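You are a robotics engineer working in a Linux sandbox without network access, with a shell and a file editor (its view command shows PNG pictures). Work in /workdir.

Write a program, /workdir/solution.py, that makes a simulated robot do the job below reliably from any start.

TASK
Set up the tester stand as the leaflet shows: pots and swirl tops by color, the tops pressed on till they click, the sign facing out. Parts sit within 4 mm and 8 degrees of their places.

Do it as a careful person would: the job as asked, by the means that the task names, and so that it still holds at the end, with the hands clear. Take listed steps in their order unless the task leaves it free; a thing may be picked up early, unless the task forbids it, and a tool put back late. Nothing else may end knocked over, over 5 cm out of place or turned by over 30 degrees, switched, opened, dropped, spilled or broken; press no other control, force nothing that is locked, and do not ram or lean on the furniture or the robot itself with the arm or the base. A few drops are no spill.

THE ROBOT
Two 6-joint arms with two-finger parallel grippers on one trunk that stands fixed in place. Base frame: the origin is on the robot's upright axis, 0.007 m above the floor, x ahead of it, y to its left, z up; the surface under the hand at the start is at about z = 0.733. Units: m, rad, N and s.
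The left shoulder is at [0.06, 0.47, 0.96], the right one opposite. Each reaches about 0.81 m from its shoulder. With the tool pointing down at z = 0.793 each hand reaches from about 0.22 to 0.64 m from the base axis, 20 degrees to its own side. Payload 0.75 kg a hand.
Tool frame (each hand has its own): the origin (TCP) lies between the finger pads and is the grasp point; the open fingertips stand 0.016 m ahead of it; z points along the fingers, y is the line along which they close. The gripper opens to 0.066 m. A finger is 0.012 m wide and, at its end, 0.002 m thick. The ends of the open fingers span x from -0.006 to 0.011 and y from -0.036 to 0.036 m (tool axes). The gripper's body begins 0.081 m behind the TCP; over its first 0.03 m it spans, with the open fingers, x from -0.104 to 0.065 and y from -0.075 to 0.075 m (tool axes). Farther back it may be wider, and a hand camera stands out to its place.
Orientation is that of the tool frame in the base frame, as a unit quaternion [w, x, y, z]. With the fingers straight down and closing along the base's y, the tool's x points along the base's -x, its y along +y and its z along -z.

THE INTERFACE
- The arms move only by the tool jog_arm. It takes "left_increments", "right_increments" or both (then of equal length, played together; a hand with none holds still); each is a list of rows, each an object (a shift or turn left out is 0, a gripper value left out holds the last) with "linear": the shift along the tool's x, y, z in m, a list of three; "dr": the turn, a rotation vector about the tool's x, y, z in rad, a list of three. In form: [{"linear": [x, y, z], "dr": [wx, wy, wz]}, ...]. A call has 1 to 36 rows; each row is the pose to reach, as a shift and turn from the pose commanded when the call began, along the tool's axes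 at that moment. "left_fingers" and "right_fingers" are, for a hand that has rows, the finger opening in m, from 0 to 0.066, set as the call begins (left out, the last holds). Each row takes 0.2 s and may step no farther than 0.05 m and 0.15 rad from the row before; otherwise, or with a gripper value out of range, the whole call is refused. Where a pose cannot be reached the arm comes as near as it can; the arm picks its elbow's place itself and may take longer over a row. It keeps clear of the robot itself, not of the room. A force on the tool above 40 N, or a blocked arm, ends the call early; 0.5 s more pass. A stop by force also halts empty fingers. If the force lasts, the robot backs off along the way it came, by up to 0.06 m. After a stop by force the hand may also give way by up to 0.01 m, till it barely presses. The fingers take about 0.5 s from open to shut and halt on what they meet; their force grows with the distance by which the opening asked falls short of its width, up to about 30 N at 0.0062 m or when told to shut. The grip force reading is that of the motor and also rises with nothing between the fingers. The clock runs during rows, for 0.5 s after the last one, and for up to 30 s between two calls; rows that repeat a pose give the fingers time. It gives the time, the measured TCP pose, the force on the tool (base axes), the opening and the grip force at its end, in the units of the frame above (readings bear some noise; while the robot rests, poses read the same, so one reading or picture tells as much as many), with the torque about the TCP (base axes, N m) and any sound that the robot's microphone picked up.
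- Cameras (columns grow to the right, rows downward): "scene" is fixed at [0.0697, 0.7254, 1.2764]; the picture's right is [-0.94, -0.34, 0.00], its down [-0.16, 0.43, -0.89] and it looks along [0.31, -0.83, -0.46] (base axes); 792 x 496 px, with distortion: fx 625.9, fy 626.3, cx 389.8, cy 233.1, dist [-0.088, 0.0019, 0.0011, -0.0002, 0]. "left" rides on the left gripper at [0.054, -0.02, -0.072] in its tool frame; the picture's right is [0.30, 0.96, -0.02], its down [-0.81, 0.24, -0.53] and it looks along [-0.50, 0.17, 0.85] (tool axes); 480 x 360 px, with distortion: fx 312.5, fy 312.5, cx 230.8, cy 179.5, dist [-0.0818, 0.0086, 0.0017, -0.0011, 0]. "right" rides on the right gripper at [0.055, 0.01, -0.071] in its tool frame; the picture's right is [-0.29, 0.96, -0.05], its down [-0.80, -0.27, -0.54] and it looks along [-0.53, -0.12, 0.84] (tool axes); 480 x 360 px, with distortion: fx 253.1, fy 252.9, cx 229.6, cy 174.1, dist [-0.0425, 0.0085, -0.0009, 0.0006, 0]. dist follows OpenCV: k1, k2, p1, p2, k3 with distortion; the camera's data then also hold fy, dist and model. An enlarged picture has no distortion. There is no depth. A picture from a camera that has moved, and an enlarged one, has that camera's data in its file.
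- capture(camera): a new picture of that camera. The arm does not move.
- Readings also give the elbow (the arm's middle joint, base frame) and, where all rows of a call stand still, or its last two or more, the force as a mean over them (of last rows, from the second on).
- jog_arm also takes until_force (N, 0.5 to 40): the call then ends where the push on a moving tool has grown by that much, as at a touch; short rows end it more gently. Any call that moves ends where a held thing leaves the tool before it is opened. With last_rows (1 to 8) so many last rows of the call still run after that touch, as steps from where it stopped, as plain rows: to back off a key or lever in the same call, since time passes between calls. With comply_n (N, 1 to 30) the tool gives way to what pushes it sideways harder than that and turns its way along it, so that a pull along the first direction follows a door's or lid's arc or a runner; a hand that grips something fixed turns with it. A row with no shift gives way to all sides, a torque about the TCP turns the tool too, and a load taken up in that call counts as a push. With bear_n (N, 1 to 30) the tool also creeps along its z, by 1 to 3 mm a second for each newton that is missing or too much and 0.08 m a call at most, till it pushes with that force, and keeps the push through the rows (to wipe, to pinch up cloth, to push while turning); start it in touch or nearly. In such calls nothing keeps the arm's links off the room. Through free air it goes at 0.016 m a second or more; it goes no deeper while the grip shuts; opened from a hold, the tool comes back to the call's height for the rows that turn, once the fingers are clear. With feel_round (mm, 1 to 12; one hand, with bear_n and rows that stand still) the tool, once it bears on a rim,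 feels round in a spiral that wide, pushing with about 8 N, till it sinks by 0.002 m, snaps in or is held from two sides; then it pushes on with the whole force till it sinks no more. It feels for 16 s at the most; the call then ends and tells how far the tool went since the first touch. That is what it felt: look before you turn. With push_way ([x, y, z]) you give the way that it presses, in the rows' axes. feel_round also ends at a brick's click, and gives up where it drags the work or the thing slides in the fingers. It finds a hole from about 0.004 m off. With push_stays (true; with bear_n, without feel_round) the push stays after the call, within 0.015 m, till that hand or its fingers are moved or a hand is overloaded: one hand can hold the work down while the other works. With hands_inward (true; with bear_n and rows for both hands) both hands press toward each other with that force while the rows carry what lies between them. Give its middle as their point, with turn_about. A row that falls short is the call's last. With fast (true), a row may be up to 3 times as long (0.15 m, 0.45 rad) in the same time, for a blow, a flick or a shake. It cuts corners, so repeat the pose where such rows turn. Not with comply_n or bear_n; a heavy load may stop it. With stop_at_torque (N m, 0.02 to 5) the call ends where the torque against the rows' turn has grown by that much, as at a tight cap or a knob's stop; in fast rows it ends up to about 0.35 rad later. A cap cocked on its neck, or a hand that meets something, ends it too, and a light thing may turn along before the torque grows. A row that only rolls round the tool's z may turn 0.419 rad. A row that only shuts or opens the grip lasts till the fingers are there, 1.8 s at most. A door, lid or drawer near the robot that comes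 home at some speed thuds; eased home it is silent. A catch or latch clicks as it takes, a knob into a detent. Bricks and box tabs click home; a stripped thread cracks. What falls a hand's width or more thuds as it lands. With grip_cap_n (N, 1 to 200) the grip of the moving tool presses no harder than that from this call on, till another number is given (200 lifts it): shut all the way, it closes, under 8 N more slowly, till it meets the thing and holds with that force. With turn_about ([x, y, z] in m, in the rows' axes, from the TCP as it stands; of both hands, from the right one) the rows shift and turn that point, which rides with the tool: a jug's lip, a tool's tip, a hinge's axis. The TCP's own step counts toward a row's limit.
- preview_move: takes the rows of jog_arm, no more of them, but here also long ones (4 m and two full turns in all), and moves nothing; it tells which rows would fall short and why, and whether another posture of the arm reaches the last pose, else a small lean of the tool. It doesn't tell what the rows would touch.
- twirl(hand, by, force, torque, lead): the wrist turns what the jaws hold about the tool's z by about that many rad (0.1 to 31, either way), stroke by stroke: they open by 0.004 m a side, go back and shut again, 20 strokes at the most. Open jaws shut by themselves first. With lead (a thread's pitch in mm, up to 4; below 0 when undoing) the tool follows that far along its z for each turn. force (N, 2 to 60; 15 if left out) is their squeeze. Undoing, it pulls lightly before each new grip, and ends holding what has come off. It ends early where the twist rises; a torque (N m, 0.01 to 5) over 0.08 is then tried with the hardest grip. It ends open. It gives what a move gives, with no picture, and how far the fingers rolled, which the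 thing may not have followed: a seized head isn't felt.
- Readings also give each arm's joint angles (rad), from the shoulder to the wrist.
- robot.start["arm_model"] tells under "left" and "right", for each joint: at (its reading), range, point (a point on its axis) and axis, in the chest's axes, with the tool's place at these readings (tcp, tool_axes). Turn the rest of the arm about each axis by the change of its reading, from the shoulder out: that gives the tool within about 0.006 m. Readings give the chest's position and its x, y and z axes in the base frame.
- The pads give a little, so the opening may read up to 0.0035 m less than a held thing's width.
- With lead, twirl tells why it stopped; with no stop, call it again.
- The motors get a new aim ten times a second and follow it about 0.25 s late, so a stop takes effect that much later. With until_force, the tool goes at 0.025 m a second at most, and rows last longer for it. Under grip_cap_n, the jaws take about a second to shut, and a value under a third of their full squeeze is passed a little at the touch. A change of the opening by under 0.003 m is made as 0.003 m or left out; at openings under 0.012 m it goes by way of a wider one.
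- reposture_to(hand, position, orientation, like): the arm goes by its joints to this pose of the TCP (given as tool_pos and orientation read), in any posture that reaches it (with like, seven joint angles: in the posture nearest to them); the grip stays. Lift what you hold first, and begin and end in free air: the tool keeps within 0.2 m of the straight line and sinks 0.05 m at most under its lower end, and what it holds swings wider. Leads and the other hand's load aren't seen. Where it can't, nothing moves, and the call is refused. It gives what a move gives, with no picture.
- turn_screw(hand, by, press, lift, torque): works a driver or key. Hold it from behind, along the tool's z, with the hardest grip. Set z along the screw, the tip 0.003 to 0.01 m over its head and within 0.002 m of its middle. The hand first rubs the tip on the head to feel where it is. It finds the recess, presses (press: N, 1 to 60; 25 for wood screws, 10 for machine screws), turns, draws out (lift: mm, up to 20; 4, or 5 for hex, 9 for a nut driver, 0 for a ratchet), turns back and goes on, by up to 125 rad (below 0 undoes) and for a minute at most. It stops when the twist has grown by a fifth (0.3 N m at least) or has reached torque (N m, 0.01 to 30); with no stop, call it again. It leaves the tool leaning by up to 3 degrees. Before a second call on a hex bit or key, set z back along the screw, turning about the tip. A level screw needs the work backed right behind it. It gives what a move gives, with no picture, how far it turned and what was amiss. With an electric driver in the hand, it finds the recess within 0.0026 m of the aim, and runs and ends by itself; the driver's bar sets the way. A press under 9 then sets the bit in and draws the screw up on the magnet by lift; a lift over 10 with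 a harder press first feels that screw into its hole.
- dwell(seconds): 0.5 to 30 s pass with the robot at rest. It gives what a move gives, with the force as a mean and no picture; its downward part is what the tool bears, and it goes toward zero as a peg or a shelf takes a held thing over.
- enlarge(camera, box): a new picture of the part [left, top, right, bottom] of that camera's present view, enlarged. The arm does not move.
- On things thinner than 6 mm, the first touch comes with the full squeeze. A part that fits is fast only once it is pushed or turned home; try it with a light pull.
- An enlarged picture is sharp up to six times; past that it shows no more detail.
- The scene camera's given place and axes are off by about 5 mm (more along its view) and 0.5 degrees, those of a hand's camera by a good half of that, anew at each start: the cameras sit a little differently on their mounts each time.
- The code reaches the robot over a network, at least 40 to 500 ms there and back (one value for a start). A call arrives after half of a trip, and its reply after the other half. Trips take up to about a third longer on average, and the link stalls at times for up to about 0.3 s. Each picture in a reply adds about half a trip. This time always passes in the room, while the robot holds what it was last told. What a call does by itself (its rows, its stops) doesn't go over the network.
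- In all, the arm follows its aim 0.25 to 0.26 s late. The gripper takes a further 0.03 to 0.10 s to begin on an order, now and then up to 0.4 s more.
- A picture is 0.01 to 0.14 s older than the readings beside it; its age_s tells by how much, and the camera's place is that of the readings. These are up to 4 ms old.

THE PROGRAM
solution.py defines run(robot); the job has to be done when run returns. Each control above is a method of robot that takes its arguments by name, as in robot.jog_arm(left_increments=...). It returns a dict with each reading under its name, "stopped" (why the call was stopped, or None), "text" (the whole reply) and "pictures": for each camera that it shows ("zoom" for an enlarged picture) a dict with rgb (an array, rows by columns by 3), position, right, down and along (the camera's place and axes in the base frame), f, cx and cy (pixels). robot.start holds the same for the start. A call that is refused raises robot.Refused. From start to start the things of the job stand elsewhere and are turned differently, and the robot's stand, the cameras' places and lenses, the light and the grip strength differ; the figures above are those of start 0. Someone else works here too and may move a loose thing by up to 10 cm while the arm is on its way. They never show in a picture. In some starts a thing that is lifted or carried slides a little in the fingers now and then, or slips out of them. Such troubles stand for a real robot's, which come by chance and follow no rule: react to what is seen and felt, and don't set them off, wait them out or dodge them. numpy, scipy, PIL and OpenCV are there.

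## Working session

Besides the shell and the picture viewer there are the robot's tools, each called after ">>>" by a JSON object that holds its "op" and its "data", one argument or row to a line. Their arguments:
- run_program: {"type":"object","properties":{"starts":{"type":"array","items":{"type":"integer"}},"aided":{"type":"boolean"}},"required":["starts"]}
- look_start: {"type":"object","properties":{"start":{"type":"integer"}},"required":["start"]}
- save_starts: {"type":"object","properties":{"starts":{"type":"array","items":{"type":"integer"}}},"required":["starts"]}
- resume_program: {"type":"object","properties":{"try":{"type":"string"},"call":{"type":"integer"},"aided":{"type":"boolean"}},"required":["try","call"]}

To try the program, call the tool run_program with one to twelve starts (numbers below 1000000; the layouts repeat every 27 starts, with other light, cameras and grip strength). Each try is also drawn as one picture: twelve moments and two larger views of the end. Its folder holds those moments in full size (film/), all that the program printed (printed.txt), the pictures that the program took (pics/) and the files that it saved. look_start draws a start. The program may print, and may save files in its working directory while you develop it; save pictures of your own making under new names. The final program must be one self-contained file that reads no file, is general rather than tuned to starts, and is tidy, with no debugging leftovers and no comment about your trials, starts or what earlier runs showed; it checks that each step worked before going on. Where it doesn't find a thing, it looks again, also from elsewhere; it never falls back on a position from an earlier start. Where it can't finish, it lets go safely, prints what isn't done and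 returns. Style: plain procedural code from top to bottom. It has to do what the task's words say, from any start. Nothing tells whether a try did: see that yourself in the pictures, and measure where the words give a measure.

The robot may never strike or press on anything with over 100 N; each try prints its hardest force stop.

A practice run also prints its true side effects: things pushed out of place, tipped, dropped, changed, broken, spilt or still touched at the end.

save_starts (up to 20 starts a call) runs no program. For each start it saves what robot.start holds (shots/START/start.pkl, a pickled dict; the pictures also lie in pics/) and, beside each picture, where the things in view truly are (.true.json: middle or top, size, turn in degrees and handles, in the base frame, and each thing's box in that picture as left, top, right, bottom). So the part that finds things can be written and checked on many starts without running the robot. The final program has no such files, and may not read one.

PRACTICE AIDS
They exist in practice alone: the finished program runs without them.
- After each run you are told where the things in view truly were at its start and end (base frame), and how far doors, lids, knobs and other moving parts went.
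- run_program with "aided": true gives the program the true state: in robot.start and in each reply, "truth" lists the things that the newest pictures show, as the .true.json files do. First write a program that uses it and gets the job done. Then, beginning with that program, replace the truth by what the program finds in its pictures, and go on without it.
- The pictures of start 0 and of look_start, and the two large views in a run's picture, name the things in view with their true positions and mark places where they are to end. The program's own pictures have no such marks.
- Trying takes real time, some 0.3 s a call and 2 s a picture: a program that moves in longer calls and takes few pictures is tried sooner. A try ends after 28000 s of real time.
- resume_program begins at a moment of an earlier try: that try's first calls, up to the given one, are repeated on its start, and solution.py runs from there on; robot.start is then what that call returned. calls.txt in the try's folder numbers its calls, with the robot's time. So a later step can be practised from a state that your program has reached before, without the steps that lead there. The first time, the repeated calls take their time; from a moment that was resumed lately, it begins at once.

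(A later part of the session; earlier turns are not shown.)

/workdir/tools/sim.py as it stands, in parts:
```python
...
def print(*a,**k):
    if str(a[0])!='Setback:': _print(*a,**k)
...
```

>>> {"op": "run_program", "data": {
  "starts": [26,135,136,137,138,139,140,141,143,144,147,149]
}}

```text
start 26: the program ran to its end; ended at 682 s after 380 calls; force stops 0; side effects: none; picture: runs/038_start26/film.png
truly, at the start (base frame, m): tester stand middle [0.486, 0.033, 0.756], turned -149.0 degrees; red tester pot middle [0.461, 0.262, 0.747], turned -92.0 degrees; orange tester pot middle [0.45, -0.146, 0.747], turned -111.0 degrees; yellow tester pot middle [0.419, -0.243, 0.747], turned -151.0 degrees; green tester pot middle [0.505, -0.223, 0.747], turned -83.0 degrees; blue tester pot middle [0.459, 0.403, 0.747], turned 134.0 degrees; tester sign middle [0.646, -0.297, 0.791], turned -94.0 degrees; red swirl top middle [0.653, 0.177, 0.752], turned 43.0 degrees; orange swirl top middle [0.586, -0.178, 0.752], turned -87.0 degrees; yellow swirl top middle [0.332, 0.157, 0.752], turned -18.0 degrees; green swirl top middle [0.357, -0.123, 0.752], turned -91.0 degrees; blue swirl top middle [0.451, 0.175, 0.752], turned 133.0 degrees; shelf divider middle [0.378, -0.476, 0.766], turned -66.0 degrees; glue stick pack middle [0.492, -0.46, 0.78], turned -148.0 degrees; shelf divider middle [0.409, -0.526, 0.766], turned -94.0 degrees; crayon box middle [0.632, -0.456, 0.78], turned -74.0 degrees
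truly, at the end (base frame, m): tester stand middle [0.486, 0.033, 0.756], turned -149.0 degrees; red tester pot middle [0.579, 0.097, 0.772], turned -40.0 degrees; orange tester pot middle [0.53, 0.069, 0.772], turned -105.0 degrees; yellow tester pot middle [0.482, 0.04, 0.772], turned 3.0 degrees; green tester pot middle [0.435, 0.012, 0.772], turned -46.0 degrees; blue tester pot middle [0.387, -0.017, 0.772], turned 137.0 degrees; tester sign middle [0.507, -0.002, 0.81], turned -149.0 degrees; red swirl top middle [0.579, 0.097, 0.797], turned 49.0 degrees; orange swirl top middle [0.53, 0.069, 0.797], turned -23.0 degrees; yellow swirl top middle [0.482, 0.04, 0.797], turned 0.0 degrees; green swirl top middle [0.435, 0.012, 0.797], turned -88.0 degrees; blue swirl top middle [0.387, -0.017, 0.797], turned 159.0 degrees; shelf divider middle [0.378, -0.476, 0.766], turned -66.0 degrees; shelf divider middle [0.409, -0.526, 0.766], turned -94.0 degrees; shelf divider middle [0.406, -0.568, 0.766], turned -94.0 degrees; glue stick pack middle [0.492, -0.46, 0.78], turned -148.0 degrees
Setback: the blue pot is not where it was
The tester stand is set up.

start 135: the program ran to its end; ended at 693 s after 414 calls; force stops 0; side effects: none; picture: runs/038_start135/film.png
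truly, at the start (base frame, m): tester stand middle [0.409, 0.028, 0.754], turned -96.0 degrees; red tester pot middle [0.623, 0.268, 0.745], turned 57.0 degrees; orange tester pot middle [0.504, 0.277, 0.745], turned 157.0 degrees; yellow tester pot middle [0.236, 0.118, 0.745], turned 159.0 degrees; green tester pot middle [0.451, 0.25, 0.745], turned -105.0 degrees; blue tester pot middle [0.535, 0.201, 0.745], turned -68.0 degrees; tester sign middle [0.685, -0.217, 0.788], turned -80.0 degrees; red swirl top middle [0.518, -0.119, 0.75], turned -99.0 degrees; orange swirl top middle [0.602, -0.092, 0.75], turned 158.0 degrees; yellow swirl top middle [0.557, -0.254, 0.75], turned -119.0 degrees; green swirl top middle [0.548, -0.317, 0.75], turned 118.0 degrees; blue swirl top middle [0.445, -0.151, 0.75], turned -28.0 degrees; shelf divider middle [0.464, -0.429, 0.764], turned -85.0 degrees; shelf divider middle [0.497, -0.458, 0.764], turned -77.0 degrees; glue stick pack middle [0.612, -0.425, 0.778], turned -68.0 degrees; shelf divider middle [0.507, -0.513, 0.764], turned -81.0 degrees
truly, at the end (base frame, m): tester stand middle [0.408, 0.028, 0.754], turned -96.0 degrees; red tester pot middle [0.413, 0.139, 0.769], turned 20.0 degrees; orange tester pot middle [0.407, 0.084, 0.769], turned 135.0 degrees; yellow tester pot middle [0.401, 0.029, 0.769], turned -98.0 degrees; green tester pot middle [0.395, -0.026, 0.769], turned -130.0 degrees; blue tester pot middle [0.39, -0.081, 0.769], turned -97.0 degrees; tester sign middle [0.447, 0.024, 0.807], turned -96.0 degrees; red swirl top middle [0.413, 0.139, 0.794], turned 173.0 degrees; orange swirl top middle [0.407, 0.084, 0.794], turned -165.0 degrees; yellow swirl top middle [0.401, 0.029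, 0.794], turned -99.0 degrees; green swirl top middle [0.395, -0.026, 0.794], turned 157.0 degrees; blue swirl top middle [0.39, -0.081, 0.794], turned -60.0 degrees; shelf divider middle [0.464, -0.429, 0.764], turned -85.0 degrees; shelf divider middle [0.497, -0.458, 0.764], turned -77.0 degrees; shelf divider middle [0.507, -0.513, 0.764], turned -81.0 degrees; glue stick pack middle [0.612, -0.425, 0.778], turned -68.0 degrees
The tester stand is set up.

start 136: the program ran to its end; ended at 647 s after 379 calls; force stops 0; side effects: none; picture: runs/038_start136/film.png
truly, at the start (base frame, m): tester stand middle [0.489, 0.054, 0.763], turned -111.0 degrees; red tester pot middle [0.683, -0.146, 0.753], turned 126.0 degrees; orange tester pot middle [0.396, -0.265, 0.753], turned 113.0 degrees; yellow tester pot middle [0.322, 0.135, 0.753], turned -130.0 degrees; green tester pot middle [0.552, 0.287, 0.753], turned -134.0 degrees; blue tester pot middle [0.427, -0.139, 0.753], turned -77.0 degrees; tester sign middle [0.673, -0.239, 0.799], turned -92.0 degrees; red swirl top middle [0.484, 0.306, 0.759], turned -159.0 degrees; orange swirl top middle [0.625, 0.231, 0.759], turned 147.0 degrees; yellow swirl top middle [0.515, -0.233, 0.759], turned -37.0 degrees; green swirl top middle [0.453, 0.349, 0.759], turned 169.0 degrees; blue swirl top middle [0.617, -0.095, 0.759], turned -102.0 degrees; shelf divider middle [0.446, -0.438, 0.769], turned -92.0 degrees; glue stick pack middle [0.563, -0.392, 0.786], turned -132.0 degrees; shelf divider middle [0.444, -0.476, 0.769], turned -92.0 degrees
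truly, at the end (base frame, m): tester stand middle [0.489, 0.054, 0.763], turned -111.0 degrees; red tester pot middle [0.523, 0.165, 0.779], turned -130.0 degrees; orange tester pot middle [0.503, 0.111, 0.779], turned 126.0 degrees; yellow tester pot middle [0.481, 0.057, 0.779], turned -140.0 degrees; green tester pot middle [0.461, 0.004, 0.779], turned -164.0 degrees; blue tester pot middle [0.44, -0.05, 0.779], turned -72.0 degrees; tester sign middle [0.526, 0.04, 0.819], turned -111.0 degrees; red swirl top middle [0.523, 0.165, 0.804], turned 144.0 degrees; orange swirl top middle [0.503, 0.111, 0.804], turned 114.0 degrees; yellow swirl top middle [0.481, 0.057, 0.804], turned -125.0 degrees; green swirl top middle [0.461, 0.004, 0.804], turned 152.0 degrees; blue swirl top middle [0.44, -0.05, 0.804], turned -72.0 degrees; shelf divider middle [0.446, -0.438, 0.769], turned -92.0 degrees; shelf divider middle [0.444, -0.476, 0.769], turned -92.0 degrees; shelf divider middle [0.443, -0.514, 0.769], turned -92.0 degrees; tape pack middle [0.547, -0.494, 0.78], turned -120.0 degrees
Setback: the yellow top is not where it was
The tester stand is set up.

start 137: the program ran to its end; ended at 641 s after 357 calls; force stops 0; side effects: none; picture: runs/038_start137/film.png
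truly, at the start (base frame, m): tester stand middle [0.486, 0.054, 0.77], turned -161.0 degrees; red tester pot middle [0.565, 0.224, 0.761], turned 18.0 degrees; orange tester pot middle [0.644, -0.112, 0.761], turned -151.0 degrees; yellow tester pot middle [0.447, 0.168, 0.761], turned -171.0 degrees; green tester pot middle [0.575, -0.206, 0.761], turned 105.0 degrees; blue tester pot middle [0.352, -0.128, 0.761], turned 74.0 degrees; tester sign middle [0.69, -0.189, 0.807], turned -80.0 degrees; red swirl top middle [0.306, 0.256, 0.766], turned 135.0 degrees; orange swirl top middle [0.415, -0.27, 0.766], turned -89.0 degrees; yellow swirl top middle [0.341, 0.176, 0.766], turned 43.0 degrees; green swirl top middle [0.469, -0.084, 0.766], turned -139.0 degrees; blue swirl top middle [0.384, 0.281, 0.766], turned 28.0 degrees; shelf divider middle [0.51, -0.428, 0.778], turned -80.0 degrees; glue stick pack middle [0.587, -0.387, 0.792], turned -55.0 degrees; leaflet middle [0.756, 0.132, 0.882], turned -79.0 degrees
truly, at the end (base frame, m): tester stand middle [0.486, 0.054, 0.77], turned -161.0 degrees; red tester pot middle [0.595, 0.1, 0.787], turned -20.0 degrees; orange tester pot middle [0.539, 0.081, 0.787], turned -159.0 degrees; yellow tester pot middle [0.483, 0.062, 0.787], turned -162.0 degrees; green tester pot middle [0.427, 0.043, 0.787], turned 132.0 degrees; blue tester pot middle [0.372, 0.023, 0.787], turned 83.0 degrees; tester sign middle [0.5, 0.012, 0.828], turned -161.0 degrees; red swirl top middle [0.595, 0.1, 0.813], turned -99.0 degrees; orange swirl top middle [0.539, 0.081, 0.813], turned -68.0 degrees; yellow swirl top middle [0.483, 0.062, 0.813], turned 61.0 degrees; green swirl top middle [0.427, 0.043, 0.813], turned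 -128.0 degrees; blue swirl top middle [0.372, 0.023, 0.813], turned 49.0 degrees; shelf divider middle [0.51, -0.428, 0.778], turned -80.0 degrees; shelf divider middle [0.525, -0.51, 0.778], turned -80.0 degrees; shelf divider middle [0.55, -0.462, 0.778], turned -79.0 degrees; glue stick pack middle [0.587, -0.387, 0.792], turned -55.0 degrees
Setback: the orange pot is not where it was
The tester stand is set up.

start 138: the program ran to its end; ended at 599 s after 395 calls; force stops 0; side effects: none; picture: runs/038_start138/film.png
truly, at the start (base frame, m): tester stand middle [0.491, -0.059, 0.758], turned 17.0 degrees; red tester pot middle [0.386, -0.334, 0.748], turned -13.0 degrees; orange tester pot middle [0.504, 0.1, 0.748], turned 171.0 degrees; yellow tester pot middle [0.357, -0.219, 0.748], turned -86.0 degrees; green tester pot middle [0.583, -0.302, 0.748], turned -104.0 degrees; blue tester pot middle [0.56, 0.27, 0.748], turned -27.0 degrees; tester sign middle [0.706, -0.296, 0.797], turned -92.0 degrees; red swirl top middle [0.587, 0.159, 0.753], turned 90.0 degrees; orange swirl top middle [0.552, -0.201, 0.753], turned 93.0 degrees; yellow swirl top middle [0.338, 0.133, 0.753], turned -95.0 degrees; green swirl top middle [0.419, 0.211, 0.753], turned 2.0 degrees; blue swirl top middle [0.647, -0.241, 0.753], turned 152.0 degrees; shelf divider middle [0.503, -0.5, 0.764], turned -88.0 degrees; glue stick pack middle [0.609, -0.485, 0.778], turned -85.0 degrees; crayon box middle [0.67, -0.43, 0.782], turned -139.0 degrees; shelf divider middle [0.506, -0.552, 0.764], turned -88.0 degrees
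truly, at the end (base frame, m): tester stand middle [0.491, -0.059, 0.758], turned 17.0 degrees; red tester pot middle [0.374, -0.103, 0.775], turned 14.0 degrees; orange tester pot middle [0.435, -0.085, 0.775], turned -155.0 degrees; yellow tester pot middle [0.493, -0.068, 0.775], turned -110.0 degrees; green tester pot middle [0.552, -0.049, 0.775], turned -82.0 degrees; blue tester pot middle [0.611, -0.032, 0.775], turned -70.0 degrees; tester sign middle [0.476, -0.013, 0.818], turned 17.0 degrees; red swirl top middle [0.374, -0.103, 0.803], turned 58.0 degrees; orange swirl top middle [0.435, -0.085, 0.803], turned 114.0 degrees; yellow swirl top middle [0.493, -0.068, 0.803], turned -117.0 degrees; green swirl top middle [0.552, -0.049, 0.803], turned -24.0 degrees; blue swirl top middle [0.611, -0.032, 0.803], turned 155.0 degrees; shelf divider middle [0.503, -0.5, 0.764], turned -88.0 degrees; shelf divider middle [0.506, -0.552, 0.764], turned -88.0 degrees; shelf divider middle [0.508, -0.594, 0.764], turned -88.0 degrees; glue stick pack middle [0.609, -0.485, 0.778], turned -85.0 degrees
The tester stand is set up.

start 139: the program ran to its end; ended at 631 s after 417 calls; force stops 0; side effects: none; picture: runs/038_start139/film.png
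truly, at the start (base frame, m): tester stand middle [0.533, -0.005, 0.77], turned -84.0 degrees; red tester pot middle [0.382, -0.276, 0.761], turned 53.0 degrees; orange tester pot middle [0.491, 0.231, 0.761], turned -104.0 degrees; yellow tester pot middle [0.371, -0.165, 0.761], turned 83.0 degrees; green tester pot middle [0.424, 0.113, 0.761], turned -129.0 degrees; blue tester pot middle [0.521, -0.295, 0.761], turned -90.0 degrees; tester sign middle [0.681, -0.236, 0.805], turned -72.0 degrees; red swirl top middle [0.497, -0.213, 0.766], turned -59.0 degrees; orange swirl top middle [0.629, 0.166, 0.766], turned 66.0 degrees; yellow swirl top middle [0.616, 0.27, 0.766], turned 101.0 degrees; green swirl top middle [0.565, -0.35, 0.766], turned 20.0 degrees; blue swirl top middle [0.413, 0.185, 0.766], turned -73.0 degrees; shelf divider middle [0.445, -0.457, 0.779], turned -91.0 degrees; glue stick pack middle [0.546, -0.43, 0.793], turned -78.0 degrees
truly, at the end (base frame, m): tester stand middle [0.533, -0.006, 0.77], turned -84.0 degrees; red tester pot middle [0.513, 0.105, 0.786], turned 81.0 degrees; orange tester pot middle [0.519, 0.05, 0.786], turned -145.0 degrees; yellow tester pot middle [0.526, -0.007, 0.786], turned -7.0 degrees; green tester pot middle [0.532, -0.063, 0.786], turned -114.0 degrees; blue tester pot middle [0.538, -0.118, 0.786], turned -60.0 degrees; tester sign middle [0.573, -0.001, 0.824], turned -84.0 degrees; red swirl top middle [0.513, 0.105, 0.811], turned -15.0 degrees; orange swirl top middle [0.519, 0.05, 0.811], turned 67.0 degrees; yellow swirl top middle [0.526, -0.007, 0.811], turned 89.0 degrees; green swirl top middle [0.532, -0.063, 0.811], turned 121.0 degrees; blue swirl top middle [0.538, -0.118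, 0.811], turned -94.0 degrees; shelf divider middle [0.445, -0.457, 0.779], turned -91.0 degrees; shelf divider middle [0.444, -0.499, 0.779], turned -91.0 degrees; shelf divider middle [0.443, -0.541, 0.779], turned -91.0 degrees; glue stick pack middle [0.546, -0.43, 0.793], turned -78.0 degrees
The tester stand is set up.

start 140: the program ran to its end; ended at 713 s after 368 calls; force stops 0; side effects: none; picture: runs/038_start140/film.png
truly, at the start (base frame, m): tester stand middle [0.425, -0.028, 0.752], turned 5.0 degrees; red tester pot middle [0.501, -0.225, 0.743], turned -159.0 degrees; orange tester pot middle [0.421, 0.13, 0.743], turned -48.0 degrees; yellow tester pot middle [0.482, 0.164, 0.743], turned -120.0 degrees; green tester pot middle [0.599, 0.114, 0.743], turned -88.0 degrees; blue tester pot middle [0.334, 0.164, 0.743], turned 67.0 degrees; tester sign middle [0.685, -0.34, 0.787], turned -90.0 degrees; red swirl top middle [0.649, -0.235, 0.748], turned 152.0 degrees; orange swirl top middle [0.409, -0.151, 0.748], turned -126.0 degrees; yellow swirl top middle [0.427, -0.339, 0.748], turned 61.0 degrees; green swirl top middle [0.485, -0.34, 0.748], turned -59.0 degrees; blue swirl top middle [0.446, 0.271, 0.748], turned -58.0 degrees; glue stick pack middle [0.536, -0.47, 0.774], turned -77.0 degrees; shelf divider middle [0.466, -0.545, 0.76], turned -90.0 degrees; shelf divider middle [0.466, -0.584, 0.76], turned -90.0 degrees; crayon box middle [0.682, -0.476, 0.778], turned -154.0 degrees
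truly, at the end (base frame, m): tester stand middle [0.425, -0.028, 0.752], turned 5.0 degrees; red tester pot middle [0.316, -0.046, 0.768], turned -145.0 degrees; orange tester pot middle [0.371, -0.041, 0.768], turned -48.0 degrees; blue tester pot middle [0.536, -0.026, 0.768], turned 26.0 degrees; tester sign middle [0.422, 0.012, 0.806], turned 5.0 degrees; red swirl top middle [0.316, -0.046, 0.793], turned -34.0 degrees; orange swirl top middle [0.371, -0.041, 0.793], turned -134.0 degrees; blue swirl top middle [0.536, -0.026, 0.793], turned 42.0 degrees; shelf divider middle [0.466, -0.545, 0.76], turned -90.0 degrees; glue stick pack middle [0.536, -0.47, 0.774], turned -77.0 degrees; shelf divider middle [0.466, -0.584, 0.76], turned -90.0 degrees; shelf divider middle [0.466, -0.624, 0.76], turned -90.0 degrees; tape pack middle [0.604, -0.608, 0.769], turned -122.0 degrees; crayon box middle [0.682, -0.476, 0.778], turned -154.0 degrees
The tester stand is set up.

start 141: the program ran to its end; ended at 707 s after 434 calls; force stops 0; side effects: none; picture: runs/038_start141/film.png
truly, at the start (base frame, m): tester stand middle [0.429, -0.045, 0.768], turned 156.0 degrees; red tester pot middle [0.429, -0.284, 0.757], turned 11.0 degrees; orange tester pot middle [0.376, -0.348, 0.757], turned 116.0 degrees; yellow tester pot middle [0.369, 0.166, 0.757], turned 129.0 degrees; green tester pot middle [0.279, 0.164, 0.757], turned -112.0 degrees; blue tester pot middle [0.339, -0.261, 0.757], turned 87.0 degrees; tester sign middle [0.685, -0.317, 0.807], turned -86.0 degrees; red swirl top middle [0.395, 0.265, 0.763], turned 8.0 degrees; orange swirl top middle [0.619, -0.267, 0.763], turned 87.0 degrees; yellow swirl top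 middle [0.483, 0.331, 0.763], turned 137.0 degrees; green swirl top middle [0.489, -0.232, 0.763], turned -163.0 degrees; blue swirl top middle [0.53, 0.183, 0.763], turned 90.0 degrees; glue stick pack middle [0.588, -0.494, 0.786], turned -112.0 degrees; shelf divider middle [0.478, -0.539, 0.771], turned -86.0 degrees
truly, at the end (base frame, m): tester stand middle [0.429, -0.045, 0.768], turned 156.0 degrees; red tester pot middle [0.547, -0.087, 0.786], turned 67.0 degrees; orange tester pot middle [0.489, -0.063, 0.786], turned 170.0 degrees; yellow tester pot middle [0.433, -0.037, 0.786], turned 72.0 degrees; green tester pot middle [0.376, -0.012, 0.786], turned -26.0 degrees; blue tester pot middle [0.318, 0.013, 0.786], turned 82.0 degrees; tester sign middle [0.411, -0.086, 0.829], turned 156.0 degrees; red swirl top middle [0.547, -0.087, 0.813], turned -7.0 degrees; orange swirl top middle [0.489, -0.063, 0.813], turned 99.0 degrees; yellow swirl top middle [0.433, -0.037, 0.813], turned 144.0 degrees; green swirl top middle [0.376, -0.012, 0.813], turned -165.0 degrees; blue swirl top middle [0.318, 0.013, 0.813], turned 63.0 degrees; shelf divider middle [0.478, -0.539, 0.771], turned -86.0 degrees; shelf divider middle [0.481, -0.576, 0.771], turned -86.0 degrees; shelf divider middle [0.483, -0.613, 0.771], turned -86.0 degrees; glue stick pack middle [0.588, -0.494, 0.786], turned -112.0 degrees
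Setback: the right arm was stopped: stopped in row 2 (right hand): the held thing left the tool; the commanded pose is now the measured one
Setback: the left arm was stopped: stopped in row 6 (left hand): the held thing left the tool; the commanded pose is now the measured one
Setback: the right arm was stopped: out of reach
The tester stand is set up.

start 143: the program ran to its end; ended at 836 s after 485 calls; force stops 0; side effects: none; picture: runs/038_start143/film.png
truly, at the start (base frame, m): tester stand middle [0.542, 0.015, 0.766], turned -2.0 degrees; red tester pot middle [0.333, 0.352, 0.757], turned -80.0 degrees; orange tester pot middle [0.503, 0.328, 0.757], turned -149.0 degrees; yellow tester pot middle [0.609, 0.33, 0.757], turned 153.0 degrees; green tester pot middle [0.343, -0.073, 0.757], turned -147.0 degrees; blue tester pot middle [0.478, -0.225, 0.757], turned 123.0 degrees; tester sign middle [0.665, -0.245, 0.803], turned -97.0 degrees; red swirl top middle [0.592, -0.192, 0.762], turned 88.0 degrees; orange swirl top middle [0.521, 0.174, 0.762], turned 17.0 degrees; yellow swirl top middle [0.425, -0.115, 0.762], turned -167.0 degrees; green swirl top middle [0.425, -0.182, 0.762], turned 11.0 degrees; blue swirl top middle [0.593, 0.111, 0.762], turned -50.0 degrees; glue stick pack middle [0.516, -0.388, 0.792], turned -89.0 degrees; shelf divider middle [0.42, -0.435, 0.774], turned -97.0 degrees; shelf divider middle [0.431, -0.477, 0.774], turned -98.0 degrees; shelf divider middle [0.41, -0.515, 0.774], turned -97.0 degrees
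truly, at the end (base frame, m): tester stand middle [0.524, -0.026, 0.766], turned -2.0 degrees; red tester pot middle [0.409, -0.029, 0.783], turned 178.0 degrees; orange tester pot middle [0.466, -0.032, 0.783], turned -151.0 degrees; yellow tester pot middle [0.524, -0.034, 0.783], turned -144.0 degrees; green tester pot middle [0.581, -0.036, 0.783], turned 169.0 degrees; blue tester pot middle [0.639, -0.038, 0.783], turned 102.0 degrees; tester sign middle [0.525, 0.018, 0.822], turned -2.0 degrees; red swirl top middle [0.409, -0.029, 0.808], turned 121.0 degrees; orange swirl top middle [0.466, -0.032, 0.808], turned 7.0 degrees; yellow swirl top middle [0.524, -0.034, 0.808], turned 179.0 degrees; green swirl top middle [0.581, -0.036, 0.808], turned -110.0 degrees; blue swirl top middle [0.639, -0.038, 0.808], turned -39.0 degrees; shelf divider middle [0.42, -0.435, 0.774], turned -97.0 degrees; shelf divider middle [0.431, -0.477, 0.774], turned -98.0 degrees; shelf divider middle [0.41, -0.515, 0.774], turned -97.0 degrees; glue stick pack middle [0.516, -0.388, 0.792], turned -89.0 degrees
Setback: the left arm was stopped: stopped in row 6 (left hand): the held thing left the tool; the commanded pose is now the measured one
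Setback: the orange top did not click
The tester stand is set up.

start 144: the program ran to its end; ended at 750 s after 436 calls; force stops 0; side effects: none; picture: runs/038_start144/film.png
truly, at the start (base frame, m): tester stand middle [0.461, 0.071, 0.771], turned 33.0 degrees; red tester pot middle [0.525, -0.285, 0.761], turned -27.0 degrees; orange tester pot middle [0.505, -0.215, 0.761], turned -14.0 degrees; yellow tester pot middle [0.344, -0.16, 0.761], turned 120.0 degrees; green tester pot middle [0.341, 0.296, 0.761], turned -54.0 degrees; blue tester pot middle [0.575, 0.287, 0.761], turned -172.0 degrees; tester sign middle [0.641, -0.265, 0.809], turned -90.0 degrees; red swirl top middle [0.574, 0.432, 0.767], turned -88.0 degrees; orange swirl top middle [0.41, 0.368, 0.767], turned -81.0 degrees; yellow swirl top middle [0.413, 0.258, 0.767], turned -80.0 degrees; green swirl top middle [0.7, -0.111, 0.767], turned -71.0 degrees; blue swirl top middle [0.412, -0.197, 0.767], turned 109.0 degrees; shelf divider middle [0.405, -0.463, 0.776], turned -92.0 degrees; glue stick pack middle [0.523, -0.425, 0.794], turned -91.0 degrees; shelf divider middle [0.404, -0.501, 0.776], turned -92.0 degrees
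truly, at the end (base frame, m): tester stand middle [0.461, 0.071, 0.771], turned 33.0 degrees; red tester pot middle [0.365, -0.002, 0.788], turned 10.0 degrees; orange tester pot middle [0.415, 0.031, 0.788], turned 11.0 degrees; yellow tester pot middle [0.466, 0.064, 0.788], turned -24.0 degrees; green tester pot middle [0.515, 0.096, 0.788], turned -1.0 degrees; blue tester pot middle [0.566, 0.129, 0.788], turned -171.0 degrees; tester sign middle [0.436, 0.11, 0.829], turned 33.0 degrees; red swirl top middle [0.365, -0.002, 0.815], turned -93.0 degrees; orange swirl top middle [0.415, 0.031, 0.815], turned -131.0 degrees; yellow swirl top middle [0.466, 0.064, 0.815], turned -63.0 degrees; green swirl top middle [0.515, 0.096, 0.815], turned -16.0 degrees; blue swirl top middle [0.566, 0.129, 0.815], turned -155.0 degrees; shelf divider middle [0.405, -0.463, 0.776], turned -92.0 degrees; shelf divider middle [0.404, -0.501, 0.776], turned -92.0 degrees; shelf divider middle [0.351, -0.55, 0.774], turned -85.0 degrees; tape pack middle [0.487, -0.531, 0.786], turned -116.0 degrees
Setback: the sign did not go into its slot
The tester stand is set up.

start 147: the program ran to its end; ended at 605 s after 375 calls; force stops 0; side effects: none; picture: runs/038_start147/film.png
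truly, at the start (base frame, m): tester stand middle [0.447, 0.029, 0.754], turned 35.0 degrees; red tester pot middle [0.575, -0.288, 0.744], turned -172.0 degrees; orange tester pot middle [0.397, 0.205, 0.744], turned 120.0 degrees; yellow tester pot middle [0.497, -0.38, 0.744], turned 44.0 degrees; green tester pot middle [0.648, 0.107, 0.744], turned 16.0 degrees; blue tester pot middle [0.295, -0.2, 0.744], turned -14.0 degrees; tester sign middle [0.73, -0.256, 0.79], turned -75.0 degrees; red swirl top middle [0.501, 0.223, 0.75], turned 108.0 degrees; orange swirl top middle [0.462, -0.327, 0.75], turned 145.0 degrees; yellow swirl top middle [0.239, 0.174, 0.75], turned -140.0 degrees; green swirl top middle [0.313, 0.155, 0.75], turned -23.0 degrees; blue swirl top middle [0.5, -0.233, 0.75], turned -91.0 degrees; shelf divider middle [0.568, -0.508, 0.762], turned -75.0 degrees; glue stick pack middle [0.657, -0.447, 0.774], turned -109.0 degrees; shelf divider middle [0.572, -0.54, 0.762], turned -74.0 degrees; shelf divider middle [0.597, -0.569, 0.762], turned -66.0 degrees
truly, at the end (base frame, m): tester stand middle [0.447, 0.029, 0.754], turned 35.0 degrees; red tester pot middle [0.356, -0.044, 0.77], turned -137.0 degrees; orange tester pot middle [0.404, -0.01, 0.77], turned 148.0 degrees; yellow tester pot middle [0.451, 0.022, 0.77], turned 40.0 degrees; green tester pot middle [0.499, 0.056, 0.77], turned 50.0 degrees; blue tester pot middle [0.546, 0.09, 0.77], turned 11.0 degrees; tester sign middle [0.422, 0.064, 0.81], turned 35.0 degrees; red swirl top middle [0.356, -0.044, 0.796], turned 122.0 degrees; orange swirl top middle [0.404, -0.01, 0.796], turned 179.0 degrees; yellow swirl top middle [0.451, 0.022, 0.796], turned 65.0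 degrees; green swirl top middle [0.499, 0.056, 0.796], turned 45.0 degrees; blue swirl top middle [0.546, 0.09, 0.796], turned -4.0 degrees; shelf divider middle [0.568, -0.508, 0.762], turned -75.0 degrees; shelf divider middle [0.572, -0.54, 0.762], turned -74.0 degrees; shelf divider middle [0.597, -0.569, 0.762], turned -66.0 degrees; glue stick pack middle [0.657, -0.447, 0.774], turned -109.0 degrees
The tester stand is set up.

start 149: the program ran to its end; ended at 550 s after 351 calls; force stops 0; side effects: none; picture: runs/038_start149/film.png
truly, at the start (base frame, m): tester stand middle [0.478, -0.024, 0.759], turned -2.0 degrees; red tester pot middle [0.43, -0.193, 0.75], turned 79.0 degrees; orange tester pot middle [0.48, 0.249, 0.75], turned 132.0 degrees; yellow tester pot middle [0.372, -0.238, 0.75], turned 172.0 degrees; green tester pot middle [0.613, 0.168, 0.75], turned -123.0 degrees; blue tester pot middle [0.616, 0.319, 0.75], turned -24.0 degrees; tester sign middle [0.616, -0.343, 0.793], turned -94.0 degrees; red swirl top middle [0.25, -0.211, 0.755], turned 55.0 degrees; orange swirl top middle [0.45, -0.296, 0.755], turned 86.0 degrees; yellow swirl top middle [0.404, 0.249, 0.755], turned 54.0 degrees; green swirl top middle [0.547, -0.245, 0.755], turned -165.0 degrees; blue swirl top middle [0.374, 0.15, 0.755], turned 24.0 degrees; glue stick pack middle [0.435, -0.481, 0.785], turned -89.0 degrees; crayon box middle [0.535, -0.524, 0.788], turned -122.0 degrees; shelf divider middle [0.38, -0.533, 0.765], turned -94.0 degrees; shelf divider middle [0.378, -0.57, 0.765], turned -94.0 degrees
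truly, at the end (base frame, m): tester stand middle [0.478, -0.024, 0.759], turned -2.0 degrees; red tester pot middle [0.37, -0.026, 0.774], turned 86.0 degrees; orange tester pot middle [0.424, -0.029, 0.774], turned 133.0 degrees; yellow tester pot middle [0.478, -0.031, 0.774], turned 165.0 degrees; green tester pot middle [0.532, -0.033, 0.774], turned -145.0 degrees; blue tester pot middle [0.585, -0.036, 0.774], turned -128.0 degrees; tester sign middle [0.479, 0.016, 0.811], turned -2.0 degrees; red swirl top middle [0.37, -0.026, 0.798], turned -94.0 degrees; orange swirl top middle [0.424, -0.029, 0.798], turned 97.0 degrees; yellow swirl top middle [0.478, -0.031, 0.798], turned 141.0 degrees; green swirl top middle [0.532, -0.033, 0.798], turned -146.0 degrees; blue swirl top middle [0.585, -0.036, 0.798], turned 0.0 degrees; glue stick pack middle [0.435, -0.481, 0.785], turned -89.0 degrees; shelf divider middle [0.38, -0.533, 0.765], turned -94.0 degrees; shelf divider middle [0.378, -0.57, 0.765], turned -94.0 degrees; shelf divider middle [0.375, -0.607, 0.765], turned -94.0 degrees
The tester stand is set up.
```

View /workdir/runs/038_start140/film.png

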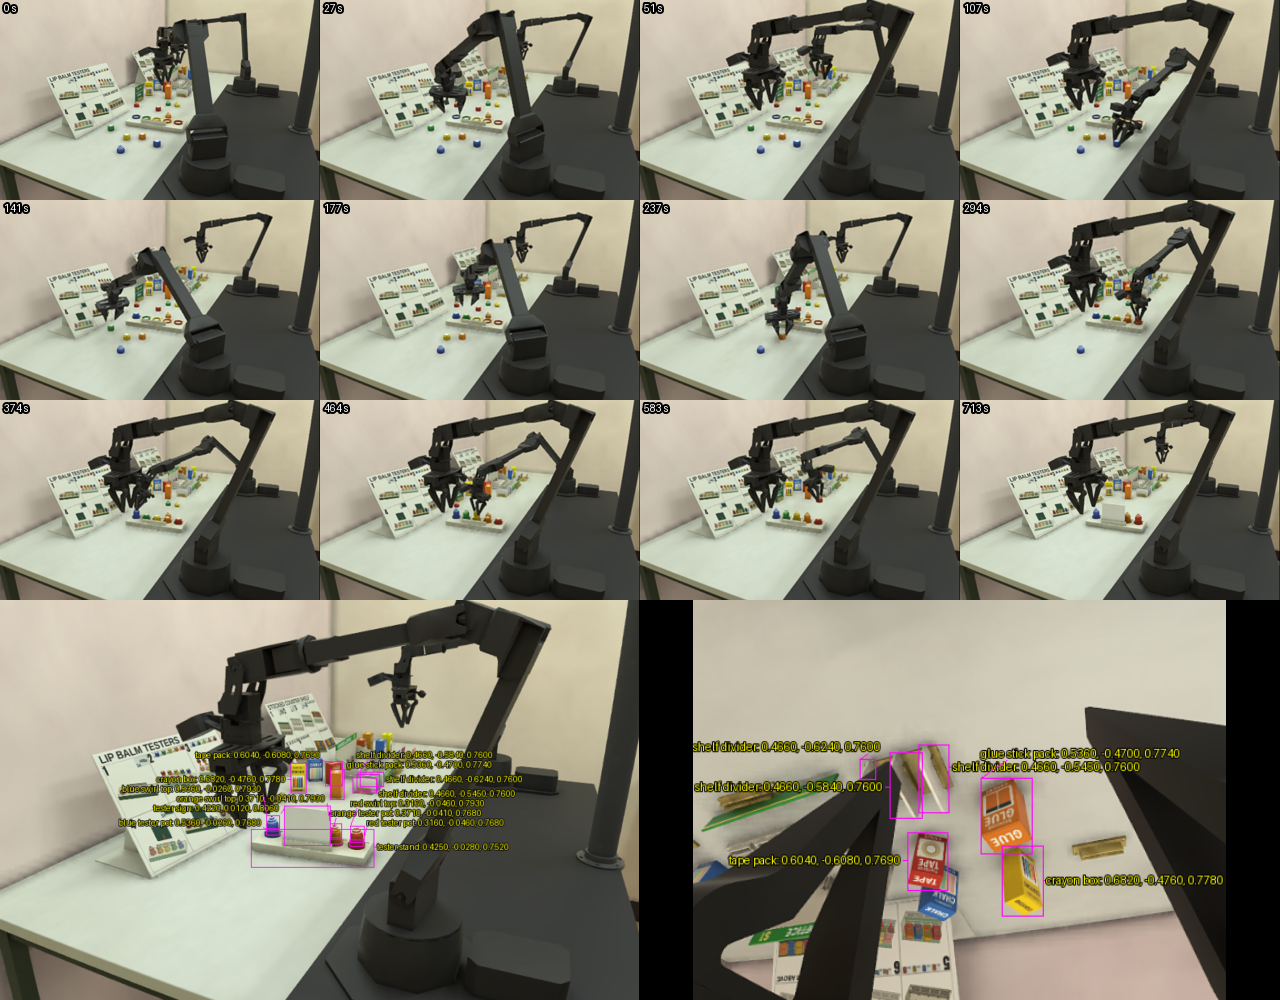

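```bash
cd /workdir && ls runs/038_start140 runs/038_start140/film | head -40; ls runs/038_start140/pics | tail -8; for d in runs/038_*; do echo $d $(grep -c -i click $d/calls.txt) ; done; tail -3 runs/038_start140/calls.txt | cut -c1-300
```

```text
runs/038_start140:
calls.txt
film
film.png
pics
printed.txt
solution.py

runs/038_start140/film:
00_0s.png
01_27s.png
02_51s.png
03_107s.png
04_141s.png
05_177s.png
06_237s.png
07_294s.png
08_374s.png
09_464s.png
10_583s.png
11_713s.png
394_left.json
394_left.png
395_right.json
395_right.png
409_right.json
409_right.png
411_right.json
411_right.png
runs/038_start135 0
runs/038_start136 0
runs/038_start137 0
runs/038_start138 0
runs/038_start139 0
runs/038_start140 0
runs/038_start141 0
runs/038_start143 0
runs/038_start144 0
runs/038_start147 0
runs/038_start149 0
runs/038_start26 0
366 708.1 s jog_arm
367 708.6 s capture
368 713.0 s jog_arm
```

```bash
cd /workdir && ls runs/038_start140/pics | grep png | tail -14 | tr '\n' ' '; python3 -c "
from PIL import Image
import glob
fs=sorted(glob.glob('runs/038_start140/pics/*.png'))[-5:]
W=Image.new('RGB',(1440,720))
for i,f in enumerate(fs):
    W.paste(Image.open(f).resize((480,360)),((i%3)*480,(i//3)*360))
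im=Image.open('runs/038_start140/film/10_583s.png');print(im.size)
w,h=im.size
W.paste(im.crop((int(w*.37),int(h*.47),int(w*.61),int(h*.47+w*.18))).resize((480,360),Image.LANCZOS),(960,360))
W.save('tmp/v140.png')
"
```

```text
338_right.png 340_right.png 343_right.png 348_right.png 352_right.png 363_right.png 365_right.png 368_right.png 388_left.png 390_left.png 394_left.png 395_right.png 409_right.png 411_right.png (640, 400)
```

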